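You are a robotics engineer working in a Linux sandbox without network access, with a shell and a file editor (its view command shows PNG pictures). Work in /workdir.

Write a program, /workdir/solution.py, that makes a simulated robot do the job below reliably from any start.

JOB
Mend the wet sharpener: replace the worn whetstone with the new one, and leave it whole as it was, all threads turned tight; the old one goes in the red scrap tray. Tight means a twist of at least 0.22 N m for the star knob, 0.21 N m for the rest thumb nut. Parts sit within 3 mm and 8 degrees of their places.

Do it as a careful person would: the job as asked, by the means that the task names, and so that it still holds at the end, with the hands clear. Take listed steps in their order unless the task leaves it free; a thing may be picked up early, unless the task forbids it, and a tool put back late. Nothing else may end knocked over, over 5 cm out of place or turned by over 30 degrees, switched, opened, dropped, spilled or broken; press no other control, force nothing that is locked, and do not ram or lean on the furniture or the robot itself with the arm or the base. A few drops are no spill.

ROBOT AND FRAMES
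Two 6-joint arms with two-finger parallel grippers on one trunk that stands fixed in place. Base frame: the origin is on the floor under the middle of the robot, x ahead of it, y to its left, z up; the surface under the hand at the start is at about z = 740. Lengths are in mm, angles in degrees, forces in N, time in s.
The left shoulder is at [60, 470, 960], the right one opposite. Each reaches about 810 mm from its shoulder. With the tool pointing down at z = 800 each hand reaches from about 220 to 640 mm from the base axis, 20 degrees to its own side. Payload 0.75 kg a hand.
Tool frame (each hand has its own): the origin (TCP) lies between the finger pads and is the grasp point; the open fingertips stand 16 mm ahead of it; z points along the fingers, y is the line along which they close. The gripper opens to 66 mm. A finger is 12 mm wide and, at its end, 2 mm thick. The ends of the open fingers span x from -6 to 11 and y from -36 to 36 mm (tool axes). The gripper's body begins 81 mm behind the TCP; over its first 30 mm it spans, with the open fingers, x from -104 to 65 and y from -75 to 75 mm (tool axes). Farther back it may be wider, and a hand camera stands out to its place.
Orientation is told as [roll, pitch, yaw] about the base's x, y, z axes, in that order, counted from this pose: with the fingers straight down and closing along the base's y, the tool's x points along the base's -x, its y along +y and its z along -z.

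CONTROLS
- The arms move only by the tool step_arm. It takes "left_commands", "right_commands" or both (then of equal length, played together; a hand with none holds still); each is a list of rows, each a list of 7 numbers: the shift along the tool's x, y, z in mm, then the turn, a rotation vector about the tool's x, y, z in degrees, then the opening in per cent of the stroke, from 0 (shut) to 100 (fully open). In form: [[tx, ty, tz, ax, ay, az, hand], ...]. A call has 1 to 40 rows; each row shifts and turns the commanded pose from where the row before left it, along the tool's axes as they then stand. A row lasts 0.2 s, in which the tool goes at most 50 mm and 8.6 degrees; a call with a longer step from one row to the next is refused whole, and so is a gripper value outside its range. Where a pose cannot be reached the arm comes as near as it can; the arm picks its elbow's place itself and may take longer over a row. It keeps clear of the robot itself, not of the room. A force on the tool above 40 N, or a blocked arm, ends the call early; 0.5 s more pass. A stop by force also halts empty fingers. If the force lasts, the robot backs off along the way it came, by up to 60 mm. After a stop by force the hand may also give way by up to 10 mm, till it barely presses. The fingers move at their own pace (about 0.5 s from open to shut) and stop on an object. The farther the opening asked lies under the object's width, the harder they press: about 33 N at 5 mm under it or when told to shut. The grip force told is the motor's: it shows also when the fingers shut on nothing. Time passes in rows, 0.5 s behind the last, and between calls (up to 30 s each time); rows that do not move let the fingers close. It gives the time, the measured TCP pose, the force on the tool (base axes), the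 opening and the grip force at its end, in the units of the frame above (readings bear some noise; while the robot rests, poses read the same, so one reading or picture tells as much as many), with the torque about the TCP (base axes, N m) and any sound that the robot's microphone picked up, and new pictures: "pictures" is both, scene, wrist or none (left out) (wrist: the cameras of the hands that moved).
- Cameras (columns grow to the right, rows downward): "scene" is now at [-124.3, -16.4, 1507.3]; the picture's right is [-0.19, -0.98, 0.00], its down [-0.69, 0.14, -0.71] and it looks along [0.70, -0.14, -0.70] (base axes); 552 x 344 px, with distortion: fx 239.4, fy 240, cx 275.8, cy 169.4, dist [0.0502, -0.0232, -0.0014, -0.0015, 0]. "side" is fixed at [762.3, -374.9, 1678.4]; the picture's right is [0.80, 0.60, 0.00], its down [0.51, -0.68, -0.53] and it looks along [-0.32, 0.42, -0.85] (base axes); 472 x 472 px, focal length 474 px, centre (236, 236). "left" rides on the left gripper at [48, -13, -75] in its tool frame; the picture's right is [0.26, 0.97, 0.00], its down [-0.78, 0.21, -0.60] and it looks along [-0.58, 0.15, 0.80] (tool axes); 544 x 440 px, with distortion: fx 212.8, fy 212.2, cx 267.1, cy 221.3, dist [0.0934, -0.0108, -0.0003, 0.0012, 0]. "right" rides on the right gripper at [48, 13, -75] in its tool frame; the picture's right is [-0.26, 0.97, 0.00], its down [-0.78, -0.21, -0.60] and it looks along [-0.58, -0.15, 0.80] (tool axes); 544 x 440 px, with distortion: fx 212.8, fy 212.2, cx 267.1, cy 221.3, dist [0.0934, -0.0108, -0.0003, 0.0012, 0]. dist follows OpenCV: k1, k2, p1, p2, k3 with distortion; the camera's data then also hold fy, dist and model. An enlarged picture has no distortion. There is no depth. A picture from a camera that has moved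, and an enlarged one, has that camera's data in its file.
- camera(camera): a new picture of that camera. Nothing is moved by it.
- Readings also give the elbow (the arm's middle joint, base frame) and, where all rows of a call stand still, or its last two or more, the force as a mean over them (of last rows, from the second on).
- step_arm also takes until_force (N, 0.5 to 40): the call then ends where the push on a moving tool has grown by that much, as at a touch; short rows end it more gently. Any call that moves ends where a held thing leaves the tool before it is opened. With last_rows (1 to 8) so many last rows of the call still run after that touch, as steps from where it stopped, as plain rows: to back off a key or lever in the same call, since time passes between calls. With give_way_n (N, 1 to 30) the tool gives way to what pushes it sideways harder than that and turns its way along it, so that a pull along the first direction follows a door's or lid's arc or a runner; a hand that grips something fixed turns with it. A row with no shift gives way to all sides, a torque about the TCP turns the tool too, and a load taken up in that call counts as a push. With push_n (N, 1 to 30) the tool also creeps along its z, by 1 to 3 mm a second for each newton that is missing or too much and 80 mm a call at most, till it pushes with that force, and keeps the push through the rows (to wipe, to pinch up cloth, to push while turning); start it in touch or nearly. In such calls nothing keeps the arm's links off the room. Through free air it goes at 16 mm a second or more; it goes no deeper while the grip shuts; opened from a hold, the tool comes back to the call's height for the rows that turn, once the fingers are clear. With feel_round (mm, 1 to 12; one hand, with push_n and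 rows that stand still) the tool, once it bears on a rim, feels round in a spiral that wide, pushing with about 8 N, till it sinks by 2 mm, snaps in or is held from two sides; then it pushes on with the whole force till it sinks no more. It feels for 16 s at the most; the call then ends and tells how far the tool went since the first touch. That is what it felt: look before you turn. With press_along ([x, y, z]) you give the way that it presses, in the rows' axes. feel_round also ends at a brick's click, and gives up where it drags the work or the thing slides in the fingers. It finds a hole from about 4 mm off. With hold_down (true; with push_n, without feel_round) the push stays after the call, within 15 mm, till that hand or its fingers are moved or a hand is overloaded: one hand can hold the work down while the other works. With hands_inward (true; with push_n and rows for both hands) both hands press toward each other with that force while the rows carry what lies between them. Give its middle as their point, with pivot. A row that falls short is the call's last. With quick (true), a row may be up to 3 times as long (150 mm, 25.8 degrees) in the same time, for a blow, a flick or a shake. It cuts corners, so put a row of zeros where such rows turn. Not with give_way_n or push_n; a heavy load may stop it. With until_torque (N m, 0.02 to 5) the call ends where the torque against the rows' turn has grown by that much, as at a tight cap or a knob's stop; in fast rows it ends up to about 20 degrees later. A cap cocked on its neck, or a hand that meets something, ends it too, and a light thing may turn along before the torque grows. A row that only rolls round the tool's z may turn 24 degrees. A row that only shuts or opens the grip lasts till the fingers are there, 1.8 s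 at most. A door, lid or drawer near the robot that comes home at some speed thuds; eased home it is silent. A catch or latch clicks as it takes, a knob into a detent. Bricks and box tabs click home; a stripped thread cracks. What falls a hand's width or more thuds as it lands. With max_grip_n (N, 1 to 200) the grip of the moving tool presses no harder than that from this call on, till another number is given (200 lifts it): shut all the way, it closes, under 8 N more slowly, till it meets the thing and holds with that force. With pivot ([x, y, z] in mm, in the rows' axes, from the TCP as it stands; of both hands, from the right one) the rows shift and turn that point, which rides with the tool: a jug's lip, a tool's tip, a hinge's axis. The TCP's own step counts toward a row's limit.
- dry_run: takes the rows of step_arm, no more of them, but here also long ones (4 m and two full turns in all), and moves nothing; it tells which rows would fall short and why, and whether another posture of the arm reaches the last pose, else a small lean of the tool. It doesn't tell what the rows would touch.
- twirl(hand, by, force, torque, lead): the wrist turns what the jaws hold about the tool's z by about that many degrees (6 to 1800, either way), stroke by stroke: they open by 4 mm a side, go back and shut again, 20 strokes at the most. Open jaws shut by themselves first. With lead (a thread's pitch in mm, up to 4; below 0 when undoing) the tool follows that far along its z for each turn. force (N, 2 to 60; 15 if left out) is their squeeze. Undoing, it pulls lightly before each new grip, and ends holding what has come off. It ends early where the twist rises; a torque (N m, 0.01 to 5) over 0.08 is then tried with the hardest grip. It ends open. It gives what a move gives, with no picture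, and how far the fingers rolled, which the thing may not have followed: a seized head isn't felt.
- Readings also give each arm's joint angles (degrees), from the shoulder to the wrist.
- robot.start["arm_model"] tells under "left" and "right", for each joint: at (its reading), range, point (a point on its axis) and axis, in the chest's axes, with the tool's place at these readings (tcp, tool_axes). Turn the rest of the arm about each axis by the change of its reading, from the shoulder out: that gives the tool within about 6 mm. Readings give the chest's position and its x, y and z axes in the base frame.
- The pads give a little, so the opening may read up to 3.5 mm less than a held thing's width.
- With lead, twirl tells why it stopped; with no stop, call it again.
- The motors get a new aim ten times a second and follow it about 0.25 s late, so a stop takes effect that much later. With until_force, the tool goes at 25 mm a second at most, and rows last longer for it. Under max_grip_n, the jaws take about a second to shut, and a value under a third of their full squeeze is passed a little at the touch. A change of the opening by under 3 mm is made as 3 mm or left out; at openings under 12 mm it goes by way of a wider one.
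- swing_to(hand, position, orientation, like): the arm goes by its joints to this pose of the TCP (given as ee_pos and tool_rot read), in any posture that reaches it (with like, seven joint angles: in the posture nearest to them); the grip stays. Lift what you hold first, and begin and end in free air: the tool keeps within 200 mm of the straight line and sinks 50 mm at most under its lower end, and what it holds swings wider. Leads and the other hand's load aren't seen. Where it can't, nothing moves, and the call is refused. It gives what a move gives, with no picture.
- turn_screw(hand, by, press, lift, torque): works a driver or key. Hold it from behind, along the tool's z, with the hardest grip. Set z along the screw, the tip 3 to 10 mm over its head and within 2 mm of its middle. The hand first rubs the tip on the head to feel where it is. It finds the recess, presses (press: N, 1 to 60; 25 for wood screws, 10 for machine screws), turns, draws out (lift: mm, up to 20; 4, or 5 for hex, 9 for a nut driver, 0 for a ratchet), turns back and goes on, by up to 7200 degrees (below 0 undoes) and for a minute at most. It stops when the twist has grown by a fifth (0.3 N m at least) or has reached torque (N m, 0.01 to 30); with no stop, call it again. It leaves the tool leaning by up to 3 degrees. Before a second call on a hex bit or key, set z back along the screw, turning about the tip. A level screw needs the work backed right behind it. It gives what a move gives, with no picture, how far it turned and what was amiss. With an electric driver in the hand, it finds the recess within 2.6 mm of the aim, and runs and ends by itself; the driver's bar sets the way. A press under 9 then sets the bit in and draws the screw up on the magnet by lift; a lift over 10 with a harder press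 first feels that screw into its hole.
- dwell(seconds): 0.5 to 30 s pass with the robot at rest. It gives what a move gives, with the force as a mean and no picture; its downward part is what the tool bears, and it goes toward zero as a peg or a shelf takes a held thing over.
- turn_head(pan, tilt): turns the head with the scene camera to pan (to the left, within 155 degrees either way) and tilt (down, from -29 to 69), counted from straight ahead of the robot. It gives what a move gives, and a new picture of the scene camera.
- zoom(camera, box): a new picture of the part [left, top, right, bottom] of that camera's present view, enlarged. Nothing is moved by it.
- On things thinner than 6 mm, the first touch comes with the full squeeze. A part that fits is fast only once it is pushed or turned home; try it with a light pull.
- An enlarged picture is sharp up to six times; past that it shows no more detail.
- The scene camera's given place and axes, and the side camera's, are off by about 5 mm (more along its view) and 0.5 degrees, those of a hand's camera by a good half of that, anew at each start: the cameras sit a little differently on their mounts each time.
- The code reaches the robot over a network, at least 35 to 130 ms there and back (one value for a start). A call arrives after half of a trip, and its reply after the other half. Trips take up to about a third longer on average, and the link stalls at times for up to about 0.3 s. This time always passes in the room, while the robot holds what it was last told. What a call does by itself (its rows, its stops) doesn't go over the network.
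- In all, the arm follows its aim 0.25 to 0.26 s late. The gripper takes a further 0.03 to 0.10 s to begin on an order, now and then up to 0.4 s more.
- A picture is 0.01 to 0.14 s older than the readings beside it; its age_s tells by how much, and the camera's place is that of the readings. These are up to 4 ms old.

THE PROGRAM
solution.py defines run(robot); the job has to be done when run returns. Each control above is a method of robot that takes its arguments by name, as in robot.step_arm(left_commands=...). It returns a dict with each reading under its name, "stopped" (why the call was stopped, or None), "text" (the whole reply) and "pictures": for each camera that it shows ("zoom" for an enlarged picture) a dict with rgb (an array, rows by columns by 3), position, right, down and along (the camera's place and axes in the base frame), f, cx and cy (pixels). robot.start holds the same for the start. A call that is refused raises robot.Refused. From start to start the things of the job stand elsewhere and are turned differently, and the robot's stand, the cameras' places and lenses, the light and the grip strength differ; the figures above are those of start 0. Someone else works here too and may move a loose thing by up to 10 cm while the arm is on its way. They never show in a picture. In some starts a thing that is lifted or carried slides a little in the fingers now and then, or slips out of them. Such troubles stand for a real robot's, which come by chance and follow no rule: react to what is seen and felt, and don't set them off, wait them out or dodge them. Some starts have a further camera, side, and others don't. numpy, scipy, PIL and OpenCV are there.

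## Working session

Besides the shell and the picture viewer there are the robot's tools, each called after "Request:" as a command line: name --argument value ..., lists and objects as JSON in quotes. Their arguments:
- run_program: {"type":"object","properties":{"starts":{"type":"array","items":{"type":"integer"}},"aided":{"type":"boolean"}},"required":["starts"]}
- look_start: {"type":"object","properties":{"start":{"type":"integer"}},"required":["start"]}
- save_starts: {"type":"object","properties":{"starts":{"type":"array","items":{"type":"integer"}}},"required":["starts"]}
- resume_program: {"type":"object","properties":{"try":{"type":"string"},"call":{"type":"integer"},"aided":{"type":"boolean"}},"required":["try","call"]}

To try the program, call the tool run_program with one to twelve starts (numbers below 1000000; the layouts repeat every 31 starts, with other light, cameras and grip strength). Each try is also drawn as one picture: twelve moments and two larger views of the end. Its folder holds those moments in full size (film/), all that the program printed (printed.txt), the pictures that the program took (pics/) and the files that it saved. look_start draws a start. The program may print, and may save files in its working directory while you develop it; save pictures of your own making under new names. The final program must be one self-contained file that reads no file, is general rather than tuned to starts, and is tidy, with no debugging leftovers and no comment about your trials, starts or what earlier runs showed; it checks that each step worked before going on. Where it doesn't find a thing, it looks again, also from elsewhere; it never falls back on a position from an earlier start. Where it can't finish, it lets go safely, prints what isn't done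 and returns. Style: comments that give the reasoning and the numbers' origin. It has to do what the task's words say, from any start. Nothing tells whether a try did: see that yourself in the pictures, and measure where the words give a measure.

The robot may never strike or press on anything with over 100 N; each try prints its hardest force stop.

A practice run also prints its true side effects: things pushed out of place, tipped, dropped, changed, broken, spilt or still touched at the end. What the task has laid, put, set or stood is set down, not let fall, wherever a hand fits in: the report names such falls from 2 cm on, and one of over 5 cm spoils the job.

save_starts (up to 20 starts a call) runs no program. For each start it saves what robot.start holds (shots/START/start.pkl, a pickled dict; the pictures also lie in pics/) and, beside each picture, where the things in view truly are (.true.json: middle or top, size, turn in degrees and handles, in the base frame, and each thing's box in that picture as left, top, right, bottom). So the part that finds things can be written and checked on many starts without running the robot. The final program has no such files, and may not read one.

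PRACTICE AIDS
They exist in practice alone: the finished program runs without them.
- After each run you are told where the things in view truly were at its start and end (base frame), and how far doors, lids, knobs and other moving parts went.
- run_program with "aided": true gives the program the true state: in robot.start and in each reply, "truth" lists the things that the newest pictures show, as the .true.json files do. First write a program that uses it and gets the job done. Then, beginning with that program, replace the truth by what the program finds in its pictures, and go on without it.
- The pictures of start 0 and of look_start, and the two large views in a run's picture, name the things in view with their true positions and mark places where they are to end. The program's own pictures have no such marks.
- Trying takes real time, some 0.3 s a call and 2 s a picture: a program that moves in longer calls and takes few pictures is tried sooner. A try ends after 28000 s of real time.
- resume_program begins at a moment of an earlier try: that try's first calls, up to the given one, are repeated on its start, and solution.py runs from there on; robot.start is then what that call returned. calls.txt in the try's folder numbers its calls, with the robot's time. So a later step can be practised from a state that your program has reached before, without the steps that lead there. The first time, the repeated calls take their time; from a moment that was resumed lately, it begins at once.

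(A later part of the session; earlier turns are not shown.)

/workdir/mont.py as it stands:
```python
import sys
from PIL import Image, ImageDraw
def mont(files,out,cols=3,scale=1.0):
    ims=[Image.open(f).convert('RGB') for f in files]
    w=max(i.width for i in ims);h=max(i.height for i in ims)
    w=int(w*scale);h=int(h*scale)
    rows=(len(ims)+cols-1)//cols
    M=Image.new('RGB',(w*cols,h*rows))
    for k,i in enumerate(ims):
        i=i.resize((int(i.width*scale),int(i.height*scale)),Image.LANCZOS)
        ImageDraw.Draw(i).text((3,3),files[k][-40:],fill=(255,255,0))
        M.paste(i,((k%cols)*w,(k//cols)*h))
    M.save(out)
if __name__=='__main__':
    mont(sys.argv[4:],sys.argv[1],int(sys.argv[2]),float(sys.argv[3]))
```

```bash
cd /workdir; ls; ls dev runs; cat dev/base0.py dev/kin.py dev/vis0.py
```

```text
dev
mont.py
pics
runs
shots
solution.py
start0
summ.py
v
dev:
D.pkl
F.pkl
F2.pkl
ba.py
base0.py
fing0.py
fit0.pkl
fit1.pkl
kin.py
model0.py
vis0.py
vis1.py

runs:
003_start0
004_start0
005_start0
006_start0
006_start4
006_start7
007_start0
008_start0
import numpy as np, pickle, os, sys
from scipy.spatial.transform import Rotation as Rot
np.set_printoptions(precision=2, suppress=True, linewidth=200)
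R0=np.diag([-1.,1,-1])
def rpy2R(r): return Rot.from_euler('xyz',r,degrees=True).as_matrix()@R0
def R2rpy(R): return Rot.from_matrix(R@R0).as_euler('xyz',degrees=True)
def pose(r,h): return np.array(r[h+'_ee_pos'],float), rpy2R(r[h+'_tool_rot'])
def rows_between(p0,Ra,p1,Rb,g,step=30,ang=6):
    rv=Rot.from_matrix(Ra.T@Rb).as_rotvec(degrees=True)
    n=int(max(1,np.ceil(np.linalg.norm(p1-p0)/step),np.ceil(np.linalg.norm(rv)/ang)))
    rows=[];R=Ra
    for i in range(n):
        rows.append([*(R.T@(p1-p0)/n),*(rv/n),g])
        R=R@Rot.from_rotvec(rv/n,degrees=True).as_matrix()
    return [[float(x) for x in r] for r in rows]
def show(r,h,tag=''):
    print(tag,r['time_s'],r[h+'_ee_pos'],r[h+'_tool_rot'],'F',r[h+'_wrist_force'],r[h+'_ft_torque'],'gap',r[h+'_finger_gap'],r[h+'_grasp_force'],r[h+'_joint angles'],r['stopped'])
SIDE={'left':1,'right':-1}
def Rx(a):
    c,s=np.cos(np.radians(a)),np.sin(np.radians(a)); return np.array([[1,0,0],[0,c,-s],[0,s,c]])
def Ry(a):
    c,s=np.cos(np.radians(a)),np.sin(np.radians(a)); return np.array([[c,0,s],[0,1,0],[-s,0,c]])
def Rz(a):
    c,s=np.cos(np.radians(a)),np.sin(np.radians(a)); return np.array([[c,-s,0],[s,c,0],[0,0,1]])
CT=Ry(-90)@R0
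L1=np.hypot(59.55,300);A1=np.degrees(np.arctan2(59.55,300));L2=300.;L3=199.74
def fk(h,q):
    s=SIDE[h]
    R=Rz(-s*q[0])@Ry(q[1]); p=np.array([60,470*s,960.])+R@[59.55,0,300]
    R=R@Ry(q[2]-90); p=p+R[:,0]*L2
    R=R@Rx(-s*q[3])@Ry(q[4])@Rx(-s*q[5])
    return p+R[:,0]*L3, R@CT
def ik(h,p,R,q6=50):
    s=SIDE[h]
    w=p-R[:,2]*L3-[60,470*s,960]
    q0=-s*np.degrees(np.arctan2(w[1],w[0])); r=np.hypot(w[0],w[1]); d=np.hypot(r,w[2])
    c=(d*d-L1**2-L2**2)/(2*L1*L2)
    bend=np.arccos(np.clip(c,-1,1))
    el=np.arctan2(w[2],r)+np.arctan2(L2*np.sin(bend),L1+L2*np.cos(bend))
    q1=90-np.degrees(el)-A1; q2=np.degrees(bend)+A1
    M=(Rz(-s*q0)@Ry(q1+q2-90)).T@R@CT.T
    q4=np.degrees(np.arccos(np.clip(M[0,0],-1,1)))
    q3=-s*np.degrees(np.arctan2(M[1,0],-M[2,0]))
    q5=-s*np.degrees(np.arctan2(M[0,1],M[0,2]))
    q5=(q5-q6+180)%360-180+q6
    return np.array([q0,q1,q2,q3,q4,q5])
def qread(r,h): return np.array(r[h+'_joint angles'])[[0,1,3,4,5,6]]
def jac(h,q):
    p,R=fk(h,q); J=[]
    for j in range(6):
        p2,R2=fk(h,q+np.eye(6)[j]*1e-3); J.append(np.r_[p2-p,Rot.from_matrix(R2@R.T).as_rotvec(degrees=True)]/1e-3)
    return np.array(J).T
def torques(r,h,q):
    J=jac(h,q); return np.degrees(J[:3].T@r[h+'_wrist_force'])/1000+J[3:].T@r[h+'_ft_torque']
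import cv2
def unit(v):
    v=np.asarray(v,float); return v/np.maximum(np.linalg.norm(v,axis=-1,keepdims=True),1e-9)
def frame(R=None,p=(0,0,0)):
    T=np.eye(4)
    if R is not None: T[:3,:3]=R
    T[:3,3]=p; return T
def inv(T): return frame(T[:3,:3].T,-T[:3,:3].T@T[:3,3])
def apply(T,P): return np.asarray(P,float)@T[:3,:3].T+T[:3,3]
def turn(v): return Rot.from_rotvec(v,degrees=True).as_matrix()
class View:
    def __init__(s,pic):
        s.rgb=np.ascontiguousarray(pic['rgb']); s.h,s.w=s.rgb.shape[:2]
        s.f=np.array([pic['f'],pic.get('fy',pic['f'])]); s.c=np.array([pic['cx'],pic['cy']])-OFF
        s.dist=np.array(pic.get('dist',np.zeros(5)),float)
        U,_,V=np.linalg.svd(np.array([pic['right'],pic['down'],pic['along']]).T)
        s.T=frame(U@V,pic['position']); s.told=s.T.copy()
        s.lab=cv2.cvtColor(cv2.GaussianBlur(s.rgb.astype(np.float32)/255,(0,0),0.7),cv2.COLOR_RGB2Lab)
    def project(s,P):
        C=(np.asarray(P,float)-s.T[:3,3])@s.T[:3,:3]
        z=np.maximum(C[...,2],1e-3); x=C[...,0]/z; y=C[...,1]/z
        r2=np.minimum(x*x+y*y,4.0); k1,k2,p1,p2,k3=s.dist
        g=1+r2*(k1+r2*(k2+r2*k3))
        xd=x*g+2*p1*x*y+p2*(r2+2*x*x); yd=y*g+p1*(r2+2*y*y)+2*p2*x*y
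        return np.stack([xd,yd],-1)*s.f+s.c
    def rays(s,uv):
        K=np.array([[s.f[0],0,s.c[0]],[0,s.f[1],s.c[1]],[0,0,1]])
        uv=np.asarray(uv,float)
        n=cv2.undistortPointsIter(uv.reshape(-1,1,2),K,s.dist,None,None,(cv2.TERM_CRITERIA_COUNT,20,0)).reshape(uv.shape)
        return unit(np.concatenate([n,np.ones(n.shape[:-1]+(1,))],-1))@s.T[:3,:3].T
    def on_plane(s,uv,z):
        d=s.rays(uv); return s.T[:3,3]+d*((z-s.T[2,3])/d[...,2])[...,None]
OFF=0.5
import json
from PIL import Image
def loadpic(f):
    d=json.load(open(f[:-4]+'.json')); d['rgb']=np.array(Image.open(f).convert('RGB')); return d
```

```bash
cd /workdir; cat dev/vis1.py dev/model0.py dev/fing0.py
```

```text
EX,EY,EZ=np.eye(3)
ANY=(0,0,0); GREEN=(0,-1,0); DARK=(-1,0,0); BRIGHT=(1,0,0); ORANGE=(0.1,.7,.7); BRASS=(.3,0,.95); RED=(0,.9,.45); BLUE=(0,0,-1); BLACK=(-.7,.7,0)
def strip(P,T,O,tone,keep=None):
    P=np.asarray(P,float); out=np.hstack([P,np.broadcast_to(T,P.shape),np.broadcast_to(O,P.shape),np.broadcast_to(tone,P.shape)])
    return out if keep is None else out[keep]
def line(a,b,O,tone,step):
    a,b=np.asarray(a,float),np.asarray(b,float); n=max(1,int(np.linalg.norm(b-a)/step)) if step>0 else int(-step)
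    t=(np.arange(n)+.5)/n
    return strip(a+t[:,None]*(b-a),unit(b-a),O,tone)
def around(r,step):
    n=max(12,int(2*np.pi*r/step)) if step>0 else int(-step*3)
    a=(np.arange(n)+.5)*2*np.pi/n
    return np.stack([np.cos(a),np.sin(a),0*a],1),np.stack([-np.sin(a),np.cos(a),0*a],1)
def slab(o,d,lo,hi):
    d=np.where(np.abs(d)<1e-9,1e-9,d); a,b=(lo-o)/d,(hi-o)/d
    return np.minimum(a,b),np.maximum(a,b)
def tube(o,d,r):
    A=d[:,0]**2+d[:,1]**2+1e-12; B=(d[:,:2]@o[:2])/A; D=B*B-(o[:2]@o[:2]-r*r)/A
    w=np.sqrt(np.maximum(D,0)); miss=D<=0
    return np.where(miss,9.,-B-w),np.where(miss,-9.,-B+w)
class Round:
    def __init__(s,r,z0,z1,at=(0,0),bore=0,tone=ANY,show='top side',inner=None):
        s.r,s.z0,s.z1,s.bore,s.tone,s.show=r,z0,z1,bore,np.array(tone,float),show.split(); s.at=np.array([*at,0.])
        s.inner=s.tone if inner is None else np.array(inner,float)
    def edges(s,eye,step):
        e=eye-s.at; out=[]
        for name,r,z,sg in (('top',s.r,s.z1,1),('foot',s.r,s.z0,1),('bore',s.bore,s.z1,-1),('floor',s.bore,s.z0,-1)):
            if name in s.show or (name=='top' and 'far' in s.show):
                N,T=around(r,step); facing=sg*(N@e-r)>0
                tone=s.tone if sg>0 else s.inner
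                if z==s.z1:
                    keep=~facing if name=='top' and 'far' in s.show else None
                    out.append(strip(s.at+r*N+z*EZ,T,sg*N,np.where(facing[:,None],0,tone),keep))
                else: out.append(strip(s.at+r*N+z*EZ,T,-EZ,tone,facing))
        d=np.hypot(e[0],e[1])
        if 'side' in s.show and d>1.3*s.r:
            for sg in (-1,1):
                a=np.arctan2(e[1],e[0])+sg*np.arccos(s.r/d); N=np.array([np.cos(a),np.sin(a),0])
                out.append(line(s.at+s.r*N+(s.z0+.5)*EZ,s.at+s.r*N+(s.z1-.5)*EZ,N,s.tone,step))
        return out
    def hides(s,o,d,grow):
        o=o-s.at
        a,b=slab(o[2],d[:,2],s.z0-grow,s.z1+grow); c,e=tube(o,d,s.r+grow)
        a,b=np.maximum(np.maximum(a,c),0),np.minimum(np.minimum(b,e),1)
        if not s.bore: return a<b
        c,e=tube(o,d,s.bore-grow)
        return (a<b)&~((c<=a)&(b<=e))
class Mark:
    def __init__(s,r,z,tone,at=(0,0)): s.r,s.at,s.tone=r,np.array([*at,z]),tone
    def edges(s,eye,step):
        N,T=around(s.r,step); return [strip(s.at+s.r*N,T,N,s.tone)]
    def hides(s,o,d,grow): return np.zeros(len(d),bool)
class Block:
    def __init__(s,x,y,z,soft=0,tone=ANY,show='top side crease'):
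        s.lo,s.hi=np.array([x,y,z],float).T; s.soft,s.tone,s.show=soft,tone,show.split()
    def edges(s,eye,step):
        out=[]; lo,hi=s.lo+s.soft,s.hi-s.soft; E=np.eye(3)
        for k in range(3):
            i,j=(k+1)%3,(k+2)%3
            for si in (-1,1):
                for sj in (-1,1):
                    a=lo.copy(); a[i]=hi[i] if si>0 else lo[i]; a[j]=hi[j] if sj>0 else lo[j]
                    if ('side' if k==2 else 'top' if a[2]==hi[2] else 'foot') not in s.show: continue
                    b=a.copy(); b[k]=hi[k]
                    u,v=si*(eye-a)[i],sj*(eye-a)[j]; d=np.hypot(u,v)
                    if u>s.soft and v>s.soft:
                        if 'crease' in s.show:
                            N=(si*E[i]+sj*E[j])/2**.5; out.append(line(a+s.soft*N,b+s.soft*N,si*E[i],ANY,step))
                        continue
                    for sg in (-1,1):
                        t=np.arctan2(v,u)+sg*np.arccos(min(1,s.soft/d))
                        if np.cos(t)>0 and np.sin(t)>0:
                            N=np.cos(t)*si*E[i]+np.sin(t)*sj*E[j]; out.append(line(a+s.soft*N,b+s.soft*N,N,s.tone,step))
        return out
    def hides(s,o,d,grow):
        m=.42*s.soft-grow
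        a,b=slab(o,d,s.lo+m,s.hi-m)
        return np.maximum(a.max(1),0)<np.minimum(b.min(1),1)
from scipy.spatial import ConvexHull
class Hull:
    def __init__(s,points,lines=(),tone=DARK):
        s.points=np.array(points,float); s.planes=ConvexHull(s.points).equations; s.lines,s.tone=lines,tone
    def edges(s,eye,step):
        out=[]
        for a,b in s.lines:
            N=unit(np.cross(np.subtract(b,a),eye-a)); N=N*np.sign(N@(a-s.points.mean(0)))
            out.append(line(a,b,N,s.tone,step))
        return out
    def hides(s,o,d,grow):
        h=s.planes[:,:3]@o+s.planes[:,3]-grow; k=d@s.planes[:,:3].T
        t=-h/np.where(np.abs(k)<1e-9,1e-9,k)
        return np.where(k<0,t,0).max(1)<np.where(k>=0,t,1).min(1)
class Body:
    def __init__(s,shapes,T=None): s.shapes=shapes; s.T=np.eye(4) if T is None else T
def hidden(eye,P,bodies,grow,short):
    d=P-eye; d=d-short*unit(d); hid=np.zeros(len(P),bool)
    for b in bodies:
        o=apply(inv(b.T),eye); dl=d@b.T[:3,:3]
        for sh in b.shapes: hid|=sh.hides(o,dl,grow)
    return hid
def outline(view,bodies,others=(),spacing=4.0,margin=1.0):
    eye=view.T[:3,3]; rows=[np.zeros((0,12))]
    for b in bodies:
        e=apply(inv(b.T),eye); R=b.T[:3,:3]
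        for sh in b.shapes:
            mid=sh.points.mean(0) if isinstance(sh,Hull) else (sh.lo+sh.hi)/2 if isinstance(sh,Block) else sh.at+getattr(sh,'z1',0)*EZ
            step=spacing*np.linalg.norm(e-mid)/view.f[0]
            for E in sh.edges(e,step): rows.append(np.hstack([apply(b.T,E[:,:3]),E[:,3:6]@R.T,E[:,6:9]@R.T,E[:,9:]]))
    E=np.vstack(rows); uv=view.project(E[:,:3]); C=(E[:,:3]-eye)@view.T[:3,:3]
    ok=(C[:,2]>.45*np.linalg.norm(C,axis=1))&(uv>3).all(1)&(uv[:,0]<view.w-4)&(uv[:,1]<view.h-4)
    E,uv=E[ok],uv[ok]
    ok=~hidden(eye,E[:,:3],bodies,-.25,.3)&~hidden(eye,E[:,:3],others,margin,8*margin)
    E,uv=E[ok],uv[ok]
    t=unit(view.project(E[:,:3]+.1*E[:,3:6])-uv); n=np.stack([t[:,1],-t[:,0]],1)
    n*=np.where(((view.project(E[:,:3]+.1*E[:,6:9])-uv)*n).sum(1)<0,-1,1)[:,None]
    return E[:,:3],uv,n,E[:,9:]
def contrast(view,uv,n,tone,reach):
    k=np.arange(-reach-2,reach+2.01,.5); t=np.stack([-n[:,1],n[:,0]],1); prof=0
    for side in (-1.2,0,1.2):
        m=(uv[:,None]+k[None,:,None]*n[:,None]+side*t[:,None]).astype(np.float32)
        prof=prof+cv2.remap(view.lab,m[...,0],m[...,1],cv2.INTER_LINEAR,borderMode=cv2.BORDER_REPLICATE)/3
    g=prof[:,:-4]-prof[:,4:]
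    size=np.linalg.norm(g,axis=2); along=(g*tone[:,None]).sum(2)
    return k[2:-2],np.where(tone.any(1)[:,None],np.maximum(along,0),size)
def peaks(k,S,floor=2.5,most=4):
    a,b,c=S[:,:-2],S[:,1:-1],S[:,2:]
    height=np.where((b>a)&(b>=c)&(b>floor),b,0)
    at=k[1:-1]+.25*(a-c)/np.minimum(a-2*b+c,-1e-6)
    best=np.argsort(-height,1)[:,:most]
    height=np.take_along_axis(height,best,1)
    return np.where(height>0,np.take_along_axis(at,best,1),0),height/(height+6)
def sway(view,P,n,pivot):
    uv=view.project(P)
    G=np.stack([((view.project(P+.01*e)-uv)*n).sum(1)/.01 for e in np.eye(3)],1)
    return np.hstack([G,np.radians(np.cross(P-pivot,G))])
def shifted(T,x,pivot):
    R=turn(x[3:]); return frame(R,pivot+x[:3]-R@pivot)@T
def settle(J,at,weight,sigmas,H0,g0):
    x=np.zeros(J.shape[1])
    for sigma in sigmas:
        r=at-(J@x)[:,None]; w=weight*np.exp(-.5*(r/sigma)**2)
        w=w/(w.sum(1,keepdims=True)+.15)/(4*sigma**2)
        H=(J.T*w.sum(1))@J+H0
        x=np.linalg.solve(H,J.T@(w*at).sum(1)+g0)
    r=at-(J@x)[:,None]
    return x,H,((np.abs(r)<1.2)&(weight>.3)).any(1)
def offset(T,T0,pivot_local=(0,0,0)):
    return np.r_[apply(T,pivot_local)-apply(T0,pivot_local),Rot.from_matrix(T[:3,:3]@T0[:3,:3].T).as_rotvec(degrees=True)]
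def fit_camera(view,bodies,riders,spread,reaches=(8,4,3)):
    """riders: function of the camera pose giving the bodies that ride with it."""
    T0=view.T.copy(); H0=np.diag(1/np.square(spread))
    for reach in reaches:
        P,uv,n,tone=outline(view,bodies,riders(view.T))
        if len(P)<10: return 0,0,H0
        at,w=peaks(*contrast(view,uv,n,tone,reach)); piv=view.T[:3,3].copy()
        x,H,hit=settle(-sway(view,P,n,piv),at,w,np.geomspace(reach/2,.7,7),H0,-H0@offset(view.T,T0))
        view.T=shifted(view.T,x,piv)
    return hit.mean(),hit.sum(),H
def gradients(view,blur):
    L=cv2.GaussianBlur(view.lab,(0,0),blur)
    return cv2.Sobel(L,-1,1,0)/8*2.5*blur,cv2.Sobel(L,-1,0,1)/8*2.5*blur
def score(view,grad,uv,n,tone):
    m=uv.astype(np.float32); gx,gy=(cv2.remap(g,m[...,0],m[...,1],cv2.INTER_LINEAR) for g in grad)
    g=-(gx*n[...,:1]+gy*n[...,1:]); cross=np.linalg.norm(gx*n[...,1:]-gy*n[...,:1],axis=-1)
    s=np.where(tone.any(1),np.maximum((g*tone).sum(-1),0),.5*np.linalg.norm(g,axis=-1))
    s=np.maximum(s-cross,0)
    return (s/(s+8)).mean(-1)
def search_camera(view,bodies,riders,span,step):
    P,uv,n,tone=outline(view,bodies,riders(view.T),spacing=8)
    grad=gradients(view,max(1,np.radians(step)*view.f[0]*.6)); g=np.arange(-span,span+.01,step)
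    V=np.array([(a,b,c) for a in g for b in g for c in g[np.abs(g)<=.6*span][::2]])
    Rs=turn(V@view.T[:3,:3].T); eye=view.T[:3,3]
    S=score(view,grad,view.project(np.einsum('kji,nj->kni',Rs,P-eye)+eye),n,tone)
    view.T[:3,:3]=Rs[S.argmax()]@view.T[:3,:3]
    return S.max()
def draw(view,bodies,others=(),zoom=2,col=(255,0,255),im=None):
    if im is None: im=cv2.resize(view.rgb,None,fx=zoom,fy=zoom,interpolation=cv2.INTER_CUBIC)
    P,uv,n,tone=outline(view,bodies,others,spacing=3)
    for u,t in zip(uv,tone):
        q=np.round((u+.5)*zoom-.5).astype(int); im[max(q[1],0):q[1]+2,max(q[0],0):q[0]+2]=col if t.any() else (0,255,255)
    return im
D=dict(bx0=-100,bx1=150,by=120,bz0=4,bz1=70,bs=6,rr=78,ri=75,rz=88,pr=10,sx=114,sw=30,sz=115,si=27,
 st=65,g1=35,g2=38.5,g3=43,g4=48,g5=54,g6=57.5,fr=29,fz=108,hr=12,nr=14,nz=137,n1=4.7,n2=3.3,sz2=137,bw=13,bl=110,bz=121,ribl=60,ribw=3,ribz=132,ribx=0,
 tw=25,tz=168,ts=3,cr=17,cz=176,tx=70,ty=-275,th=92.5,tzz=22,tss=2,nx=85,ny=275,nb=24,ox0=-120,ox1=180,oy=390,px=-47,py=95,tc=114)
def model(D):
    d=type('D',(),D)
    mach=[Block((d.bx0,d.bx1),(-d.by,d.by),(d.bz0,d.bz1),d.bs,GREEN,'top side'),
      Round(d.rr,d.bz1,d.rz,bore=d.ri,tone=BLACK,show='far side foot'),
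      Round(d.pr,d.bz1,113,(d.px,d.py),tone=DARK,show='side'),Round(d.pr,d.bz1,113,(d.px,-d.py),tone=DARK,show='side'),
      Block((d.sx-d.sw,d.sx+d.sw),(-d.sw,d.sw),(d.bz1,d.sz),show='top side crease'),
      Round(d.st,85,105,show='top')]+[Mark(r,105,t) for r,t in zip((d.g1,d.g2,d.g3,d.g4,d.g5,d.g6),(BRIGHT,DARK)*3)]
    mach+=[Round(d.fr,105,d.fz,tone=BRIGHT,show='far'),Round(d.hr,d.fz,119,show=''),Round(17,119,140,show=''),
      Block((d.px-d.bw,d.px+d.bw),(-d.bl,d.bl),(113,d.bz),tone=BRIGHT,show='top foot'),Block((d.px+d.ribx-d.ribw,d.px+d.ribx+d.ribw),(-d.ribl,d.ribl),(d.bz,d.ribz),show='top crease'),
      Block((d.tc-d.tw,d.tc+d.tw),(-d.tw,d.tw),(103,d.tz),d.ts,show='top side'),Round(d.cr,d.tz,d.cz,(d.tc,0),tone=BLUE,show='far side foot'),
      Block((45,90),(-3.5,3.5),(115,135),show='')]
    for s in (-1,1): mach+=[Round(d.nr,121,d.nz,(d.px,s*d.py),tone=BRASS,show='far side'),Mark(d.n1,d.nz,DARK,(d.px,s*d.py)),Mark(d.n2,d.sz2,BRIGHT,(d.px,s*d.py))]
    mach+=[Block((d.tx-d.th,d.tx+d.th),(d.ty-d.th,d.ty+d.th),(0,d.tzz),d.tss,RED,'top'),Round(d.st,12,32,(d.nx,d.ny),bore=d.nb,tone=ORANGE,show='top side foot bore floor'),
      Block((d.ox0,d.ox1),(-d.oy,d.oy),(-12,0),tone=DARK,show='top')]
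    return Body(mach)
def fingers(T,gap):
    sh=[]
    for s in (-1,1):
        g=gap/2
        sh.append(Hull([(x,s*(g+y),z) for x,y,z in [(6,0,16),(-6,0,16),(6,2,16),(-6,2,16),(26,3,-45),(26,22,-45),(-25,3,-55),(-25,24,-55),(20,3,-80),(20,26,-80),(-20,3,-80),(-20,26,-80)]]))
    return Body(sh,T)
F=dict(xa=5.5,xb=-5.5,ya=0,za=16,t=1.5,xa2=20,xb2=-18,y2=2,xc=20,yc=16)
def fing(F,gap,T=None):
    d=type('F',(),F); sh=[]
    for s in (-1,1):
        g=gap/2; V=lambda x,y,z:np.array([x,s*(g+y),z])
        A,B,A1,B1=V(d.xa,d.ya,d.za),V(d.xb,d.ya,d.za),V(d.xa,d.ya+d.t,d.za),V(d.xb,d.ya+d.t,d.za)
        A2,B2,C,C2=V(d.xa2,d.y2,-30),V(d.xb2,d.y2,-30),V(d.xc,d.yc,-30),V(d.xb2,d.yc,-30)
        sh.append(Hull([A,B,A1,B1,A2,B2,C,C2],[(A,B),(B,B2),(A1,A1+.6*(C-A1))]))
    return Body(sh,T)
def toolview(pic,r,h):
    v=View(pic); v.T=inv(frame(*pose(r,h)[::-1]))@v.T; v.told=v.T.copy(); return v
```

```bash
cd /workdir; python -c "
import pickle;D=pickle.load(open('dev/D.pkl','rb'));print({k:round(float(v),2) for k,v in D.items()});print(pickle.load(open('dev/F2.pkl','rb')))
s=pickle.load(open('shots/0/start.pkl','rb'));print(s.keys());print(s['text'][:3000]); print({k:list(v.keys()) for k,v in s['pictures'].items()})
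"; cat dev/ba.py; cat shots/0/pics/000_scene.true.json | head -150; ls shots/0/pics start0/pics; tail -60 solution.py
```

```text
{'bx0': -99.53, 'bx1': 148.97, 'by': 119.49, 'bz0': 4.0, 'bz1': 75.59, 'bs': 8.14, 'rr': 79.87, 'ri': 75.0, 'rz': 90.7, 'pr': 10.92, 'sx': 113.96, 'sw': 30.86, 'sz': 114.51, 'si': 27.0, 'st': 64.63, 'g1': 35.38, 'g2': 38.5, 'g3': 42.03, 'g4': 47.9, 'g5': 53.0, 'g6': 56.9, 'fr': 28.74, 'fz': 109.2, 'hr': 12.0, 'nr': 13.27, 'nz': 137.01, 'n1': 4.46, 'n2': 2.73, 'sz2': 136.96, 'bw': 12.58, 'bl': 109.54, 'bz': 121.14, 'ribl': 59.76, 'ribw': 2.85, 'ribz': 132.61, 'ribx': -0.15, 'tw': 24.93, 'tz': 167.18, 'ts': 3.91, 'cr': 16.49, 'cz': 175.21, 'tx': 69.83, 'ty': -274.69, 'th': 93.12, 'tzz': 21.99, 'tss': 3.7, 'nx': 84.57, 'ny': 274.53, 'nb': 25.04, 'ox0': -120.0, 'ox1': 179.25, 'oy': 389.21, 'px': -46.77, 'py': 95.0, 'tc': 114.24}
{'xa': np.float64(6.5786072465648555), 'xb': np.float64(-2.8408468097880464), 'ya': np.float64(-0.20395673742735393), 'za': np.float64(16.895014264831666), 't': np.float64(3.0501665258004347), 'xa2': 20, 'xb2': np.float64(-19.26707078627618), 'y2': np.float64(4.275370768205913), 'xc': np.float64(16.294434480454587), 'yc': np.float64(22.599735156974134)}
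dict_keys(['stopped', 'text', 'time_s', 'left_ee_pos', 'left_tool_rot', 'left_wrist_force', 'left_ft_torque', 'left_finger_gap', 'left_grasp_force', 'left_joint angles', 'left_elbow', 'right_ee_pos', 'right_tool_rot', 'right_wrist_force', 'right_ft_torque', 'right_finger_gap', 'right_grasp_force', 'right_joint angles', 'right_elbow', 'chest position', 'chest axes', 'head pan, tilt', 'pictures', 'arm_model'])
time_s: 0.0
left_ee_pos: [316.2, 159.5, 1091.5]
left_tool_rot: [0.9, 0.7, -0.1]
left_wrist_force: [0.3, -0.4, 0.9]
left_ft_torque: [-0.04, 0.0, -0.01]
left_finger_gap: 65.9
left_grasp_force: 0.0
left_joint angles: [50.4, 9.8, 0.0, 71.4, 0.0, 99.9, 50.3]
left_elbow: [129.9, 384.9, 1244.8]
right_ee_pos: [281.0, -65.9, 1041.6]
right_tool_rot: [-1.0, 0.6, 0.5]
right_wrist_force: [0.2, 0.2, -0.3]
right_ft_torque: [-0.02, -0.01, 0.05]
right_finger_gap: 65.9
right_grasp_force: 0.1
right_joint angles: [61.3, 21.5, 0.0, 63.9, 0.1, 95.7, 60.8]
right_elbow: [139.9, -325.1, 1217.1]
chest position: [0.1, -0.1, 960.1]
chest axes: [[1.0, 0.0004, 0.0], [-0.0004, 1.0, 0.0], [0.0, 0.0, 1.0]]
head pan, tilt: [-11.2, 44.5]
{'scene': ['position', 'right', 'down', 'along', 'f', 'cx', 'cy', 'fy', 'dist', 'model', 'age_s', 'rgb'], 'right': ['position', 'right', 'down', 'along', 'f', 'cx', 'cy', 'fy', 'dist', 'model', 'age_s', 'rgb'], 'left': ['position', 'right', 'down', 'along', 'f', 'cx', 'cy', 'fy', 'dist', 'model', 'age_s', 'rgb'], 'side': ['position', 'right', 'down', 'along', 'f', 'cx', 'cy', 'age_s', 'rgb']}
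def raw(view,bodies,steps=None,spacing=4.0):
    eye=view.T[:3,3]; rows=[]; new=[]; i=0
    for b in bodies:
        e=apply(inv(b.T),eye); R=b.T[:3,:3]
        for sh in b.shapes:
            if steps is None:
                mid=sh.points.mean(0) if isinstance(sh,Hull) else (sh.lo+sh.hi)/2 if isinstance(sh,Block) else sh.at+getattr(sh,'z1',0)*EZ
                step=spacing*np.linalg.norm(e-mid)/view.f[0]
            else: step=steps[i]
            i+=1; new.append(step)
            for E in sh.edges(e,step): rows.append(apply(b.T,E[:,:3]))
    return np.vstack(rows),new
from scipy.spatial import cKDTree
def bundle(D,free,groups,reach=3,iters=3,prior=3.0,pose_sd=(30,)*3+(10,)*3,verbose=True):
    """groups: list of (views, build(D)->bodies, others(view)->bodies); the views of a group share a pose"""
    D=dict(D); D0=dict(D); m=len(free)
    for it in range(iters):
        blocks=[]
        for views,build,others in groups:
            B=build(D); Js=[];ats=[];ws=[];Ds=[]
            Bs=[build({**D,k:D[k]+1e-4}) for k in free]
            piv=views[0].T[:3,3].copy()
            for v in views:
                P,uv,n,tone=outline(v,B,others(v))
                if len(P)==0: continue
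                A,steps=raw(v,B); idx=cKDTree(A).query(P)[1]
                rr=int(round(reach*max(1,(v.f[0]/np.linalg.norm(P-piv,axis=1).mean())/1.2)))
                at,w=peaks(*contrast(v,uv,n,tone,rr))
                JD=np.zeros((len(P),m))
                for j,Bk in enumerate(Bs):
                    A2,_=raw(v,Bk,steps)
                    if A2.shape==A.shape: JD[:,j]=np.clip(((v.project(A2[idx])-uv)*n).sum(1)/1e-4,-30,30)
                sc=reach/rr
                Js.append(-sway(v,P,n,piv)*sc);ats.append(at*sc);ws.append(w);Ds.append(JD*sc)
            blocks.append([np.vstack(Js),np.vstack(Ds),np.vstack(ats),np.vstack(ws),np.zeros(6),piv])
        y=np.zeros(m)
        for sigma in np.geomspace(reach/2,.5,10):
            H=np.eye(m)/prior**2; g=np.array([D0[k]-D[k] for k in free])/prior**2; keep=[]
            for J,JD,at,wt,x,_ in blocks:
                r=at-(J@x+JD@y)[:,None]; w=wt*np.exp(-.5*(r/sigma)**2); w=w/(w.sum(1,keepdims=True)+.15)/(4*sigma**2)
                W=w.sum(1); b=(w*at).sum(1)
                Ai=np.linalg.inv((J.T*W)@J+np.diag(1/np.square(pose_sd))); C=(J.T*W)@JD
                H+=(JD.T*W)@JD-C.T@Ai@C; g+=JD.T@b-C.T@Ai@(J.T@b); keep.append((Ai,C,J.T@b))
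            y=np.linalg.solve(H,g)
            for bl,(Ai,C,gb) in zip(blocks,keep): bl[4]=Ai@(gb-C@y)
        for k,d in zip(free,y): D[k]+=d
        for (views,_,_),bl in zip(groups,blocks):
            for v in views: v.T=shifted(v.T,bl[4],bl[5])
        res=np.concatenate([np.where(bl[3]>.3,np.abs(bl[2]-(bl[0]@bl[4]+bl[1]@y)[:,None]),9).min(1) for bl in blocks])
        if verbose: print('it',it,'median',np.median(res).round(3),'inl',(res<1).mean().round(3),'maxstep',np.abs(y).max().round(2),flush=True)
    sd=np.sqrt(np.diag(np.linalg.inv(H)))
    if verbose: print(', '.join(f'{k}={D[k]:.2f}({s:.2f})' for k,s in zip(free,sd)))
    return D
{"time_s": 0.0, "things": [{"name": "new whetstone", "centre": [500.0, 325.0, 774.0], "size": [130.0, 130.0, 20.0], "yaw": -90.0, "tilt": 0, "foot_top_z": [764.0, 784.0], "box": [135, 192, 174, 223]}, {"name": "stone flange", "centre": [415.0, 50.0, 864.0], "size": [58.0, 57.0, 14.0], "yaw": -90.0, "tilt": 0, "foot_top_z": [857.0, 871.0], "box": [220, 193, 237, 204]}, {"name": "tool rest", "centre": [368.0, 50.0, 874.0], "size": [220.0, 26.0, 19.0], "yaw": -90.0, "tilt": 0, "foot_top_z": [865.0, 884.0], "box": [192, 200, 262, 218]}, {"name": "drip feeder", "centre": [507.0, 50.0, 891.0], "size": [50.0, 94.0, 73.0], "yaw": -90.0, "tilt": 0, "foot_top_z": [855.0, 928.0], "box": [217, 159, 233, 187]}, {"name": "star knob", "centre": [415.0, 50.0, 881.0], "size": [35.0, 33.0, 21.0], "yaw": -90.0, "tilt": 0, "foot_top_z": [871.0, 892.0], "box": [221, 188, 233, 199]}, {"name": "rest thumb nut", "centre": [368.0, 145.0, 881.0], "size": [29.0, 29.0, 16.0], "yaw": -90.0, "tilt": 0, "foot_top_z": [873.0, 889.0], "box": [192, 205, 201, 214]}, {"name": "rest thumb nut", "centre": [368.0, -45.0, 881.0], "size": [29.0, 29.0, 16.0], "yaw": -90.0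, "tilt": 0, "foot_top_z": [873.0, 889.0], "box": [252, 196, 261, 205]}, {"name": "worn whetstone", "centre": [415.0, 50.0, 847.0], "size": [130.0, 130.0, 20.0], "yaw": -90.0, "tilt": 0, "foot_top_z": [837.0, 857.0], "box": [209, 185, 247, 218]}, {"name": "red scrap tray", "top": [485.0, -225.0, 756.0], "size": [176.0, 176.0], "yaw": 90.0}, {"name": "wet sharpener", "centre": [440.0, 50.0, 820.0], "size": [240.0, 250.0, 137.0], "yaw": -90.0, "tilt": 0, "foot_top_z": [752.0, 889.0], "box": [193, 169, 268, 246]}, {"name": "sharpener board", "centre": [445.0, 50.0, 752.0], "size": [780.0, 300.0, 24.0], "yaw": -90.0, "tilt": 0, "foot_top_z": [740.0, 764.0], "box": [107, 169, 344, 271]}, {"name": "red scrap tray", "centre": [485.0, -225.0, 763.0], "size": [185.0, 185.0, 22.0], "yaw": -90.0, "tilt": 0, "foot_top_z": [752.0, 774.0], "box": [273, 169, 329, 213]}]}shots/0/pics:
000_left.json
000_left.png
000_left.true.json
000_right.json
000_right.png
000_right.true.json
000_scene.json
000_scene.png
000_scene.true.json
000_side.json
000_side.png
000_side.true.json

start0/pics:
000_left.json
000_left.png
000_right.json
000_right.png
000_scene.json
000_scene.png
000_side.json
000_side.png
    c=(d*d-L1**2-L2**2)/(2*L1*L2)
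    bend=np.arccos(np.clip(c,-1,1))
    el=np.arctan2(w[2],r)+np.arctan2(L2*np.sin(bend),L1+L2*np.cos(bend))
    q1=90-np.degrees(el)-A1; q2=np.degrees(bend)+A1
    M=(Rz(-s*q0)@Ry(q1+q2-90)).T@R@CT.T
    q4=np.degrees(np.arccos(np.clip(M[0,0],-1,1)))
    q3=-s*np.degrees(np.arctan2(M[1,0],-M[2,0]))
    q5=-s*np.degrees(np.arctan2(M[0,1],M[0,2]))
    q5=(q5-q6+180)%360-180+q6
    return np.array([q0,q1,q2,q3,q4,q5])
def qread(r,h): return np.array(r[h+'_joint angles'])[[0,1,3,4,5,6]]
def jac(h,q):
    p,R=fk(h,q); J=[]
    for j in range(6):
        p2,R2=fk(h,q+np.eye(6)[j]*1e-3); J.append(np.r_[p2-p,Rot.from_matrix(R2@R.T).as_rotvec(degrees=True)]/1e-3)
    return np.array(J).T
def torques(r,h,q):
    J=jac(h,q); return np.degrees(J[:3].T@r[h+'_wrist_force'])/1000+J[3:].T@r[h+'_ft_torque']
def run(robot):
    log=[]
    rng=np.random.default_rng(1)
    r=robot.start
    T={t['name']:t for t in r['truth'] if 'centre' in t}
    K=np.array(T['star knob']['centre'])
    h='left' if K[1]>=0 else 'right'; o='right' if h=='left' else 'left'
    s=SIDE[h]
    p,R=pose(r,o)
    robot.step_arm(**{o+'_commands':rows_between(p,R,np.array([300,-300*s,1080.]),R0,100)})
    p0=K+[-30,s*20,70]
    r=robot.swing_to(hand=h,position=p0.tolist(),orientation=[0,0,0]); show(r,h,'swing'); print(p0)
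    cmd=(p0,R0)
    def goq(qs,tag):
        nonlocal cmd
        rows=[]
        for q in qs:
            P=fk(h,q); rows+=rows_between(*cmd,*P,100); cmd=P
        r=robot.step_arm(**{h+'_commands':rows})
        log.append((tag,h,qs[-1],{k:v for k,v in r.items() if k!='text'}))
        return ik(h,*pose(r,h))
    q0=ik(h,p0,R0)
    # dither trials
    for amp,n in ((1,6),(1,12),(1.5,10),(.7,8)):
        for i in range(6):
            qt=q0+rng.normal(size=6)*[2,2,3,2,2,5]
            goq([qt],'big')
            b=np.array([.5,.9,.9,.3,.3,.5])*amp*1.5
            q=goq([qt+b*(-1)**k*(1-k/n) for k in range(n+1)],f'dither{amp},{n}')
            print('dither',amp,n,qt-q,fk(h,qt)[0]-fk(h,q)[0])
    # ramps
    for j,st in enumerate((.1,.15,.15,.1,.1)):
        qc=q0+[0,-.35,.3,0,0,0]; goq([qc],'big')
        for sg in (1,-1):
            o=[]
            for i in range(16):
                qc=qc+np.eye(6)[j]*st*sg; q=goq([qc],'ramp'); o.append(q[j]-q0[j])
            print('ramp',j,sg,np.array(o),q-q0)
    for i in range(3):
        p=p0+rng.normal(size=3)*3
        r=robot.swing_to(hand=h,position=p.tolist(),orientation=[0,0,0]); show(r,h,'swing'); print(p,r['text'][:0])
    pickle.dump(log,open('log.pkl','wb'))
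```

View /workdir/start0/pics/000_side.png

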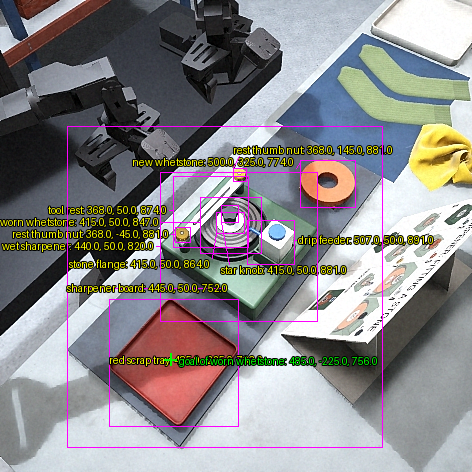

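```bash
cd /workdir; python - <<'E'
import pickle,numpy as np
for i in range(0,40,3):
    s=pickle.load(open(f'shots/{i}/start.pkl','rb')); print(i,s['chest position'],s['chest axes'][0],s['left_ee_pos'],s['right_ee_pos'],s['head pan, tilt'],'side' in s['pictures'])
print(s['pictures']['left']['position'],s['pictures']['left']['right'])
E
ls runs/006_start0/pics | head -60 | tr '\n' ' '; ls runs/00[345]*/pics | tr '\n' ' '
```

```text
0 [0.1, -0.1, 960.1] [1.0, 0.0004, 0.0] [316.2, 159.5, 1091.5] [281.0, -65.9, 1041.6] [-11.2, 44.5] True
3 [-0.1, 0.2, 960.0] [1.0, 0.0, 0.0] [304.7, 181.2, 1081.9] [284.8, -41.4, 1041.4] [-3.0, 37.0] True
6 [-0.0, 0.1, 960.0] [1.0, 0.0, 0.0] [282.8, 60.0, 1041.2] [377.0, -322.7, 1043.5] [-8.4, 45.4] True
9 [0.1, 0.0, 960.1] [1.0, 0.0, 0.0] [284.0, 54.9, 1041.3] [290.1, -203.6, 1136.0] [-8.3, 47.0] True
12 [0.0, 0.1, 960.1] [1.0, 0.0, 0.0] [281.4, 68.4, 1097.8] [297.3, -192.0, 1114.5] [-15.0, 48.1] True
15 [-0.0, -0.2, 960.2] [1.0, 0.0, 0.0] [330.1, 126.7, 1041.7] [399.6, -249.2, 1042.2] [-15.7, 52.3] True
18 [-0.1, -0.1, 960.0] [1.0, 0.0, 0.0] [300.8, 187.3, 1081.8] [285.9, -31.5, 1040.9] [-0.6, 50.9] True
21 [-0.1, 0.0, 960.0] [1.0, 0.0, 0.0] [285.9, 41.2, 1040.9] [298.6, -191.3, 1131.3] [3.7, 47.8] True
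24 [-0.1, 0.2, 960.1] [1.0, 0.0, 0.0] [277.2, 84.0, 1101.6] [336.3, -249.6, 1097.5] [0.6, 43.5] True
27 [-0.0, -0.1, 960.1] [1.0, 0.0004, 0.0] [287.0, 32.9, 1040.7] [366.7, -324.7, 1118.6] [-12.4, 56.5] True
30 [0.0, 0.2, 960.2] [1.0, 0.0, 0.0] [285.8, 42.6, 1041.3] [269.9, -230.0, 1143.0] [-4.4, 43.2] True
33 [0.1, 0.0, 959.9] [1.0, 0.0, 0.0] [278.8, 78.0, 1082.9] [261.0, -125.1, 1075.2] [9.9, 46.8] True
36 [0.2, 0.1, 960.1] [1.0, 0.0, 0.0] [285.9, 43.2, 1041.1] [306.4, -327.9, 1142.5] [-20.5, 56.2] True
39 [0.1, 0.1, 960.1] [1.0, 0.0, 0.0] [331.5, 123.1, 1041.8] [291.3, -201.6, 1134.2] [-3.9, 42.4] True
[ 284.3  108.7 1117.9] [-0.2533  0.9672  0.0192]
000_left.json 000_left.png 000_right.json 000_right.png 000_scene.json 000_scene.png 000_side.json 000_side.png 002_left.json 002_left.png 010_left.json 010_left.png 019_left.json 019_left.png 027_left.json 027_left.png 035_left.json 035_left.png 044_left.json 044_left.png 052_left.json 052_left.png 061_left.json 061_left.png 069_left.json 069_left.png 078_left.json 078_left.png 086_left.json 086_left.png 094_left.json 094_left.png 103_left.json 103_left.png 111_left.json 111_left.png 119_left.json 119_left.png 127_left.json 127_left.png 135_left.json 135_left.png 143_left.json 143_left.png 151_left.json 151_left.png 159_left.json 159_left.png 167_left.json 167_left.png 175_left.json 175_left.png 183_left.json 183_left.png 191_left.json 191_left.png runs/003_start0/pics: 000_left.json 000_left.png 000_right.json 000_right.png 000_scene.json 000_scene.png 000_side.json 000_side.png 001_zoom.json 001_zoom.png 002_zoom.json 002_zoom.png 003_zoom.json 003_zoom.png 004_zoom.json 004_zoom.png 005_zoom.json 005_zoom.png 006_left.json 006_left.png 006_right.json 006_right.png 006_scene.json 006_scene.png 007_zoom.json 007_zoom.png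 008_zoom.json 008_zoom.png 009_zoom.json 009_zoom.png  runs/004_start0/pics: 000_left.json 000_left.png 000_right.json 000_right.png 000_scene.json 000_scene.png 000_side.json 000_side.png 002_zoom.json 002_zoom.png 003_zoom.json 003_zoom.png 004_zoom.json 004_zoom.png 005_zoom.json 005_zoom.png 006_zoom.json 006_zoom.png 007_zoom.json 007_zoom.png 008_zoom.json 008_zoom.png 009_zoom.json 009_zoom.png 010_zoom.json 010_zoom.png  runs/005_start0/pics: 000_left.json 000_left.png 000_right.json 000_right.png 000_scene.json 000_scene.png 000_side.json 000_side.png 004_left.json 004_left.png 004_scene.json 004_scene.png 106_left.json 106_left.png 107_zoom.json 107_zoom.png 108_zoom.json 108_zoom.png 
```

```bash
cd /workdir; python mont.py v/a.png 3 1 runs/004_start0/pics/00[2-9]_zoom.png runs/005_start0/pics/10[78]_zoom.png runs/005_start0/pics/106_left.png
```

```text
(no output)
```

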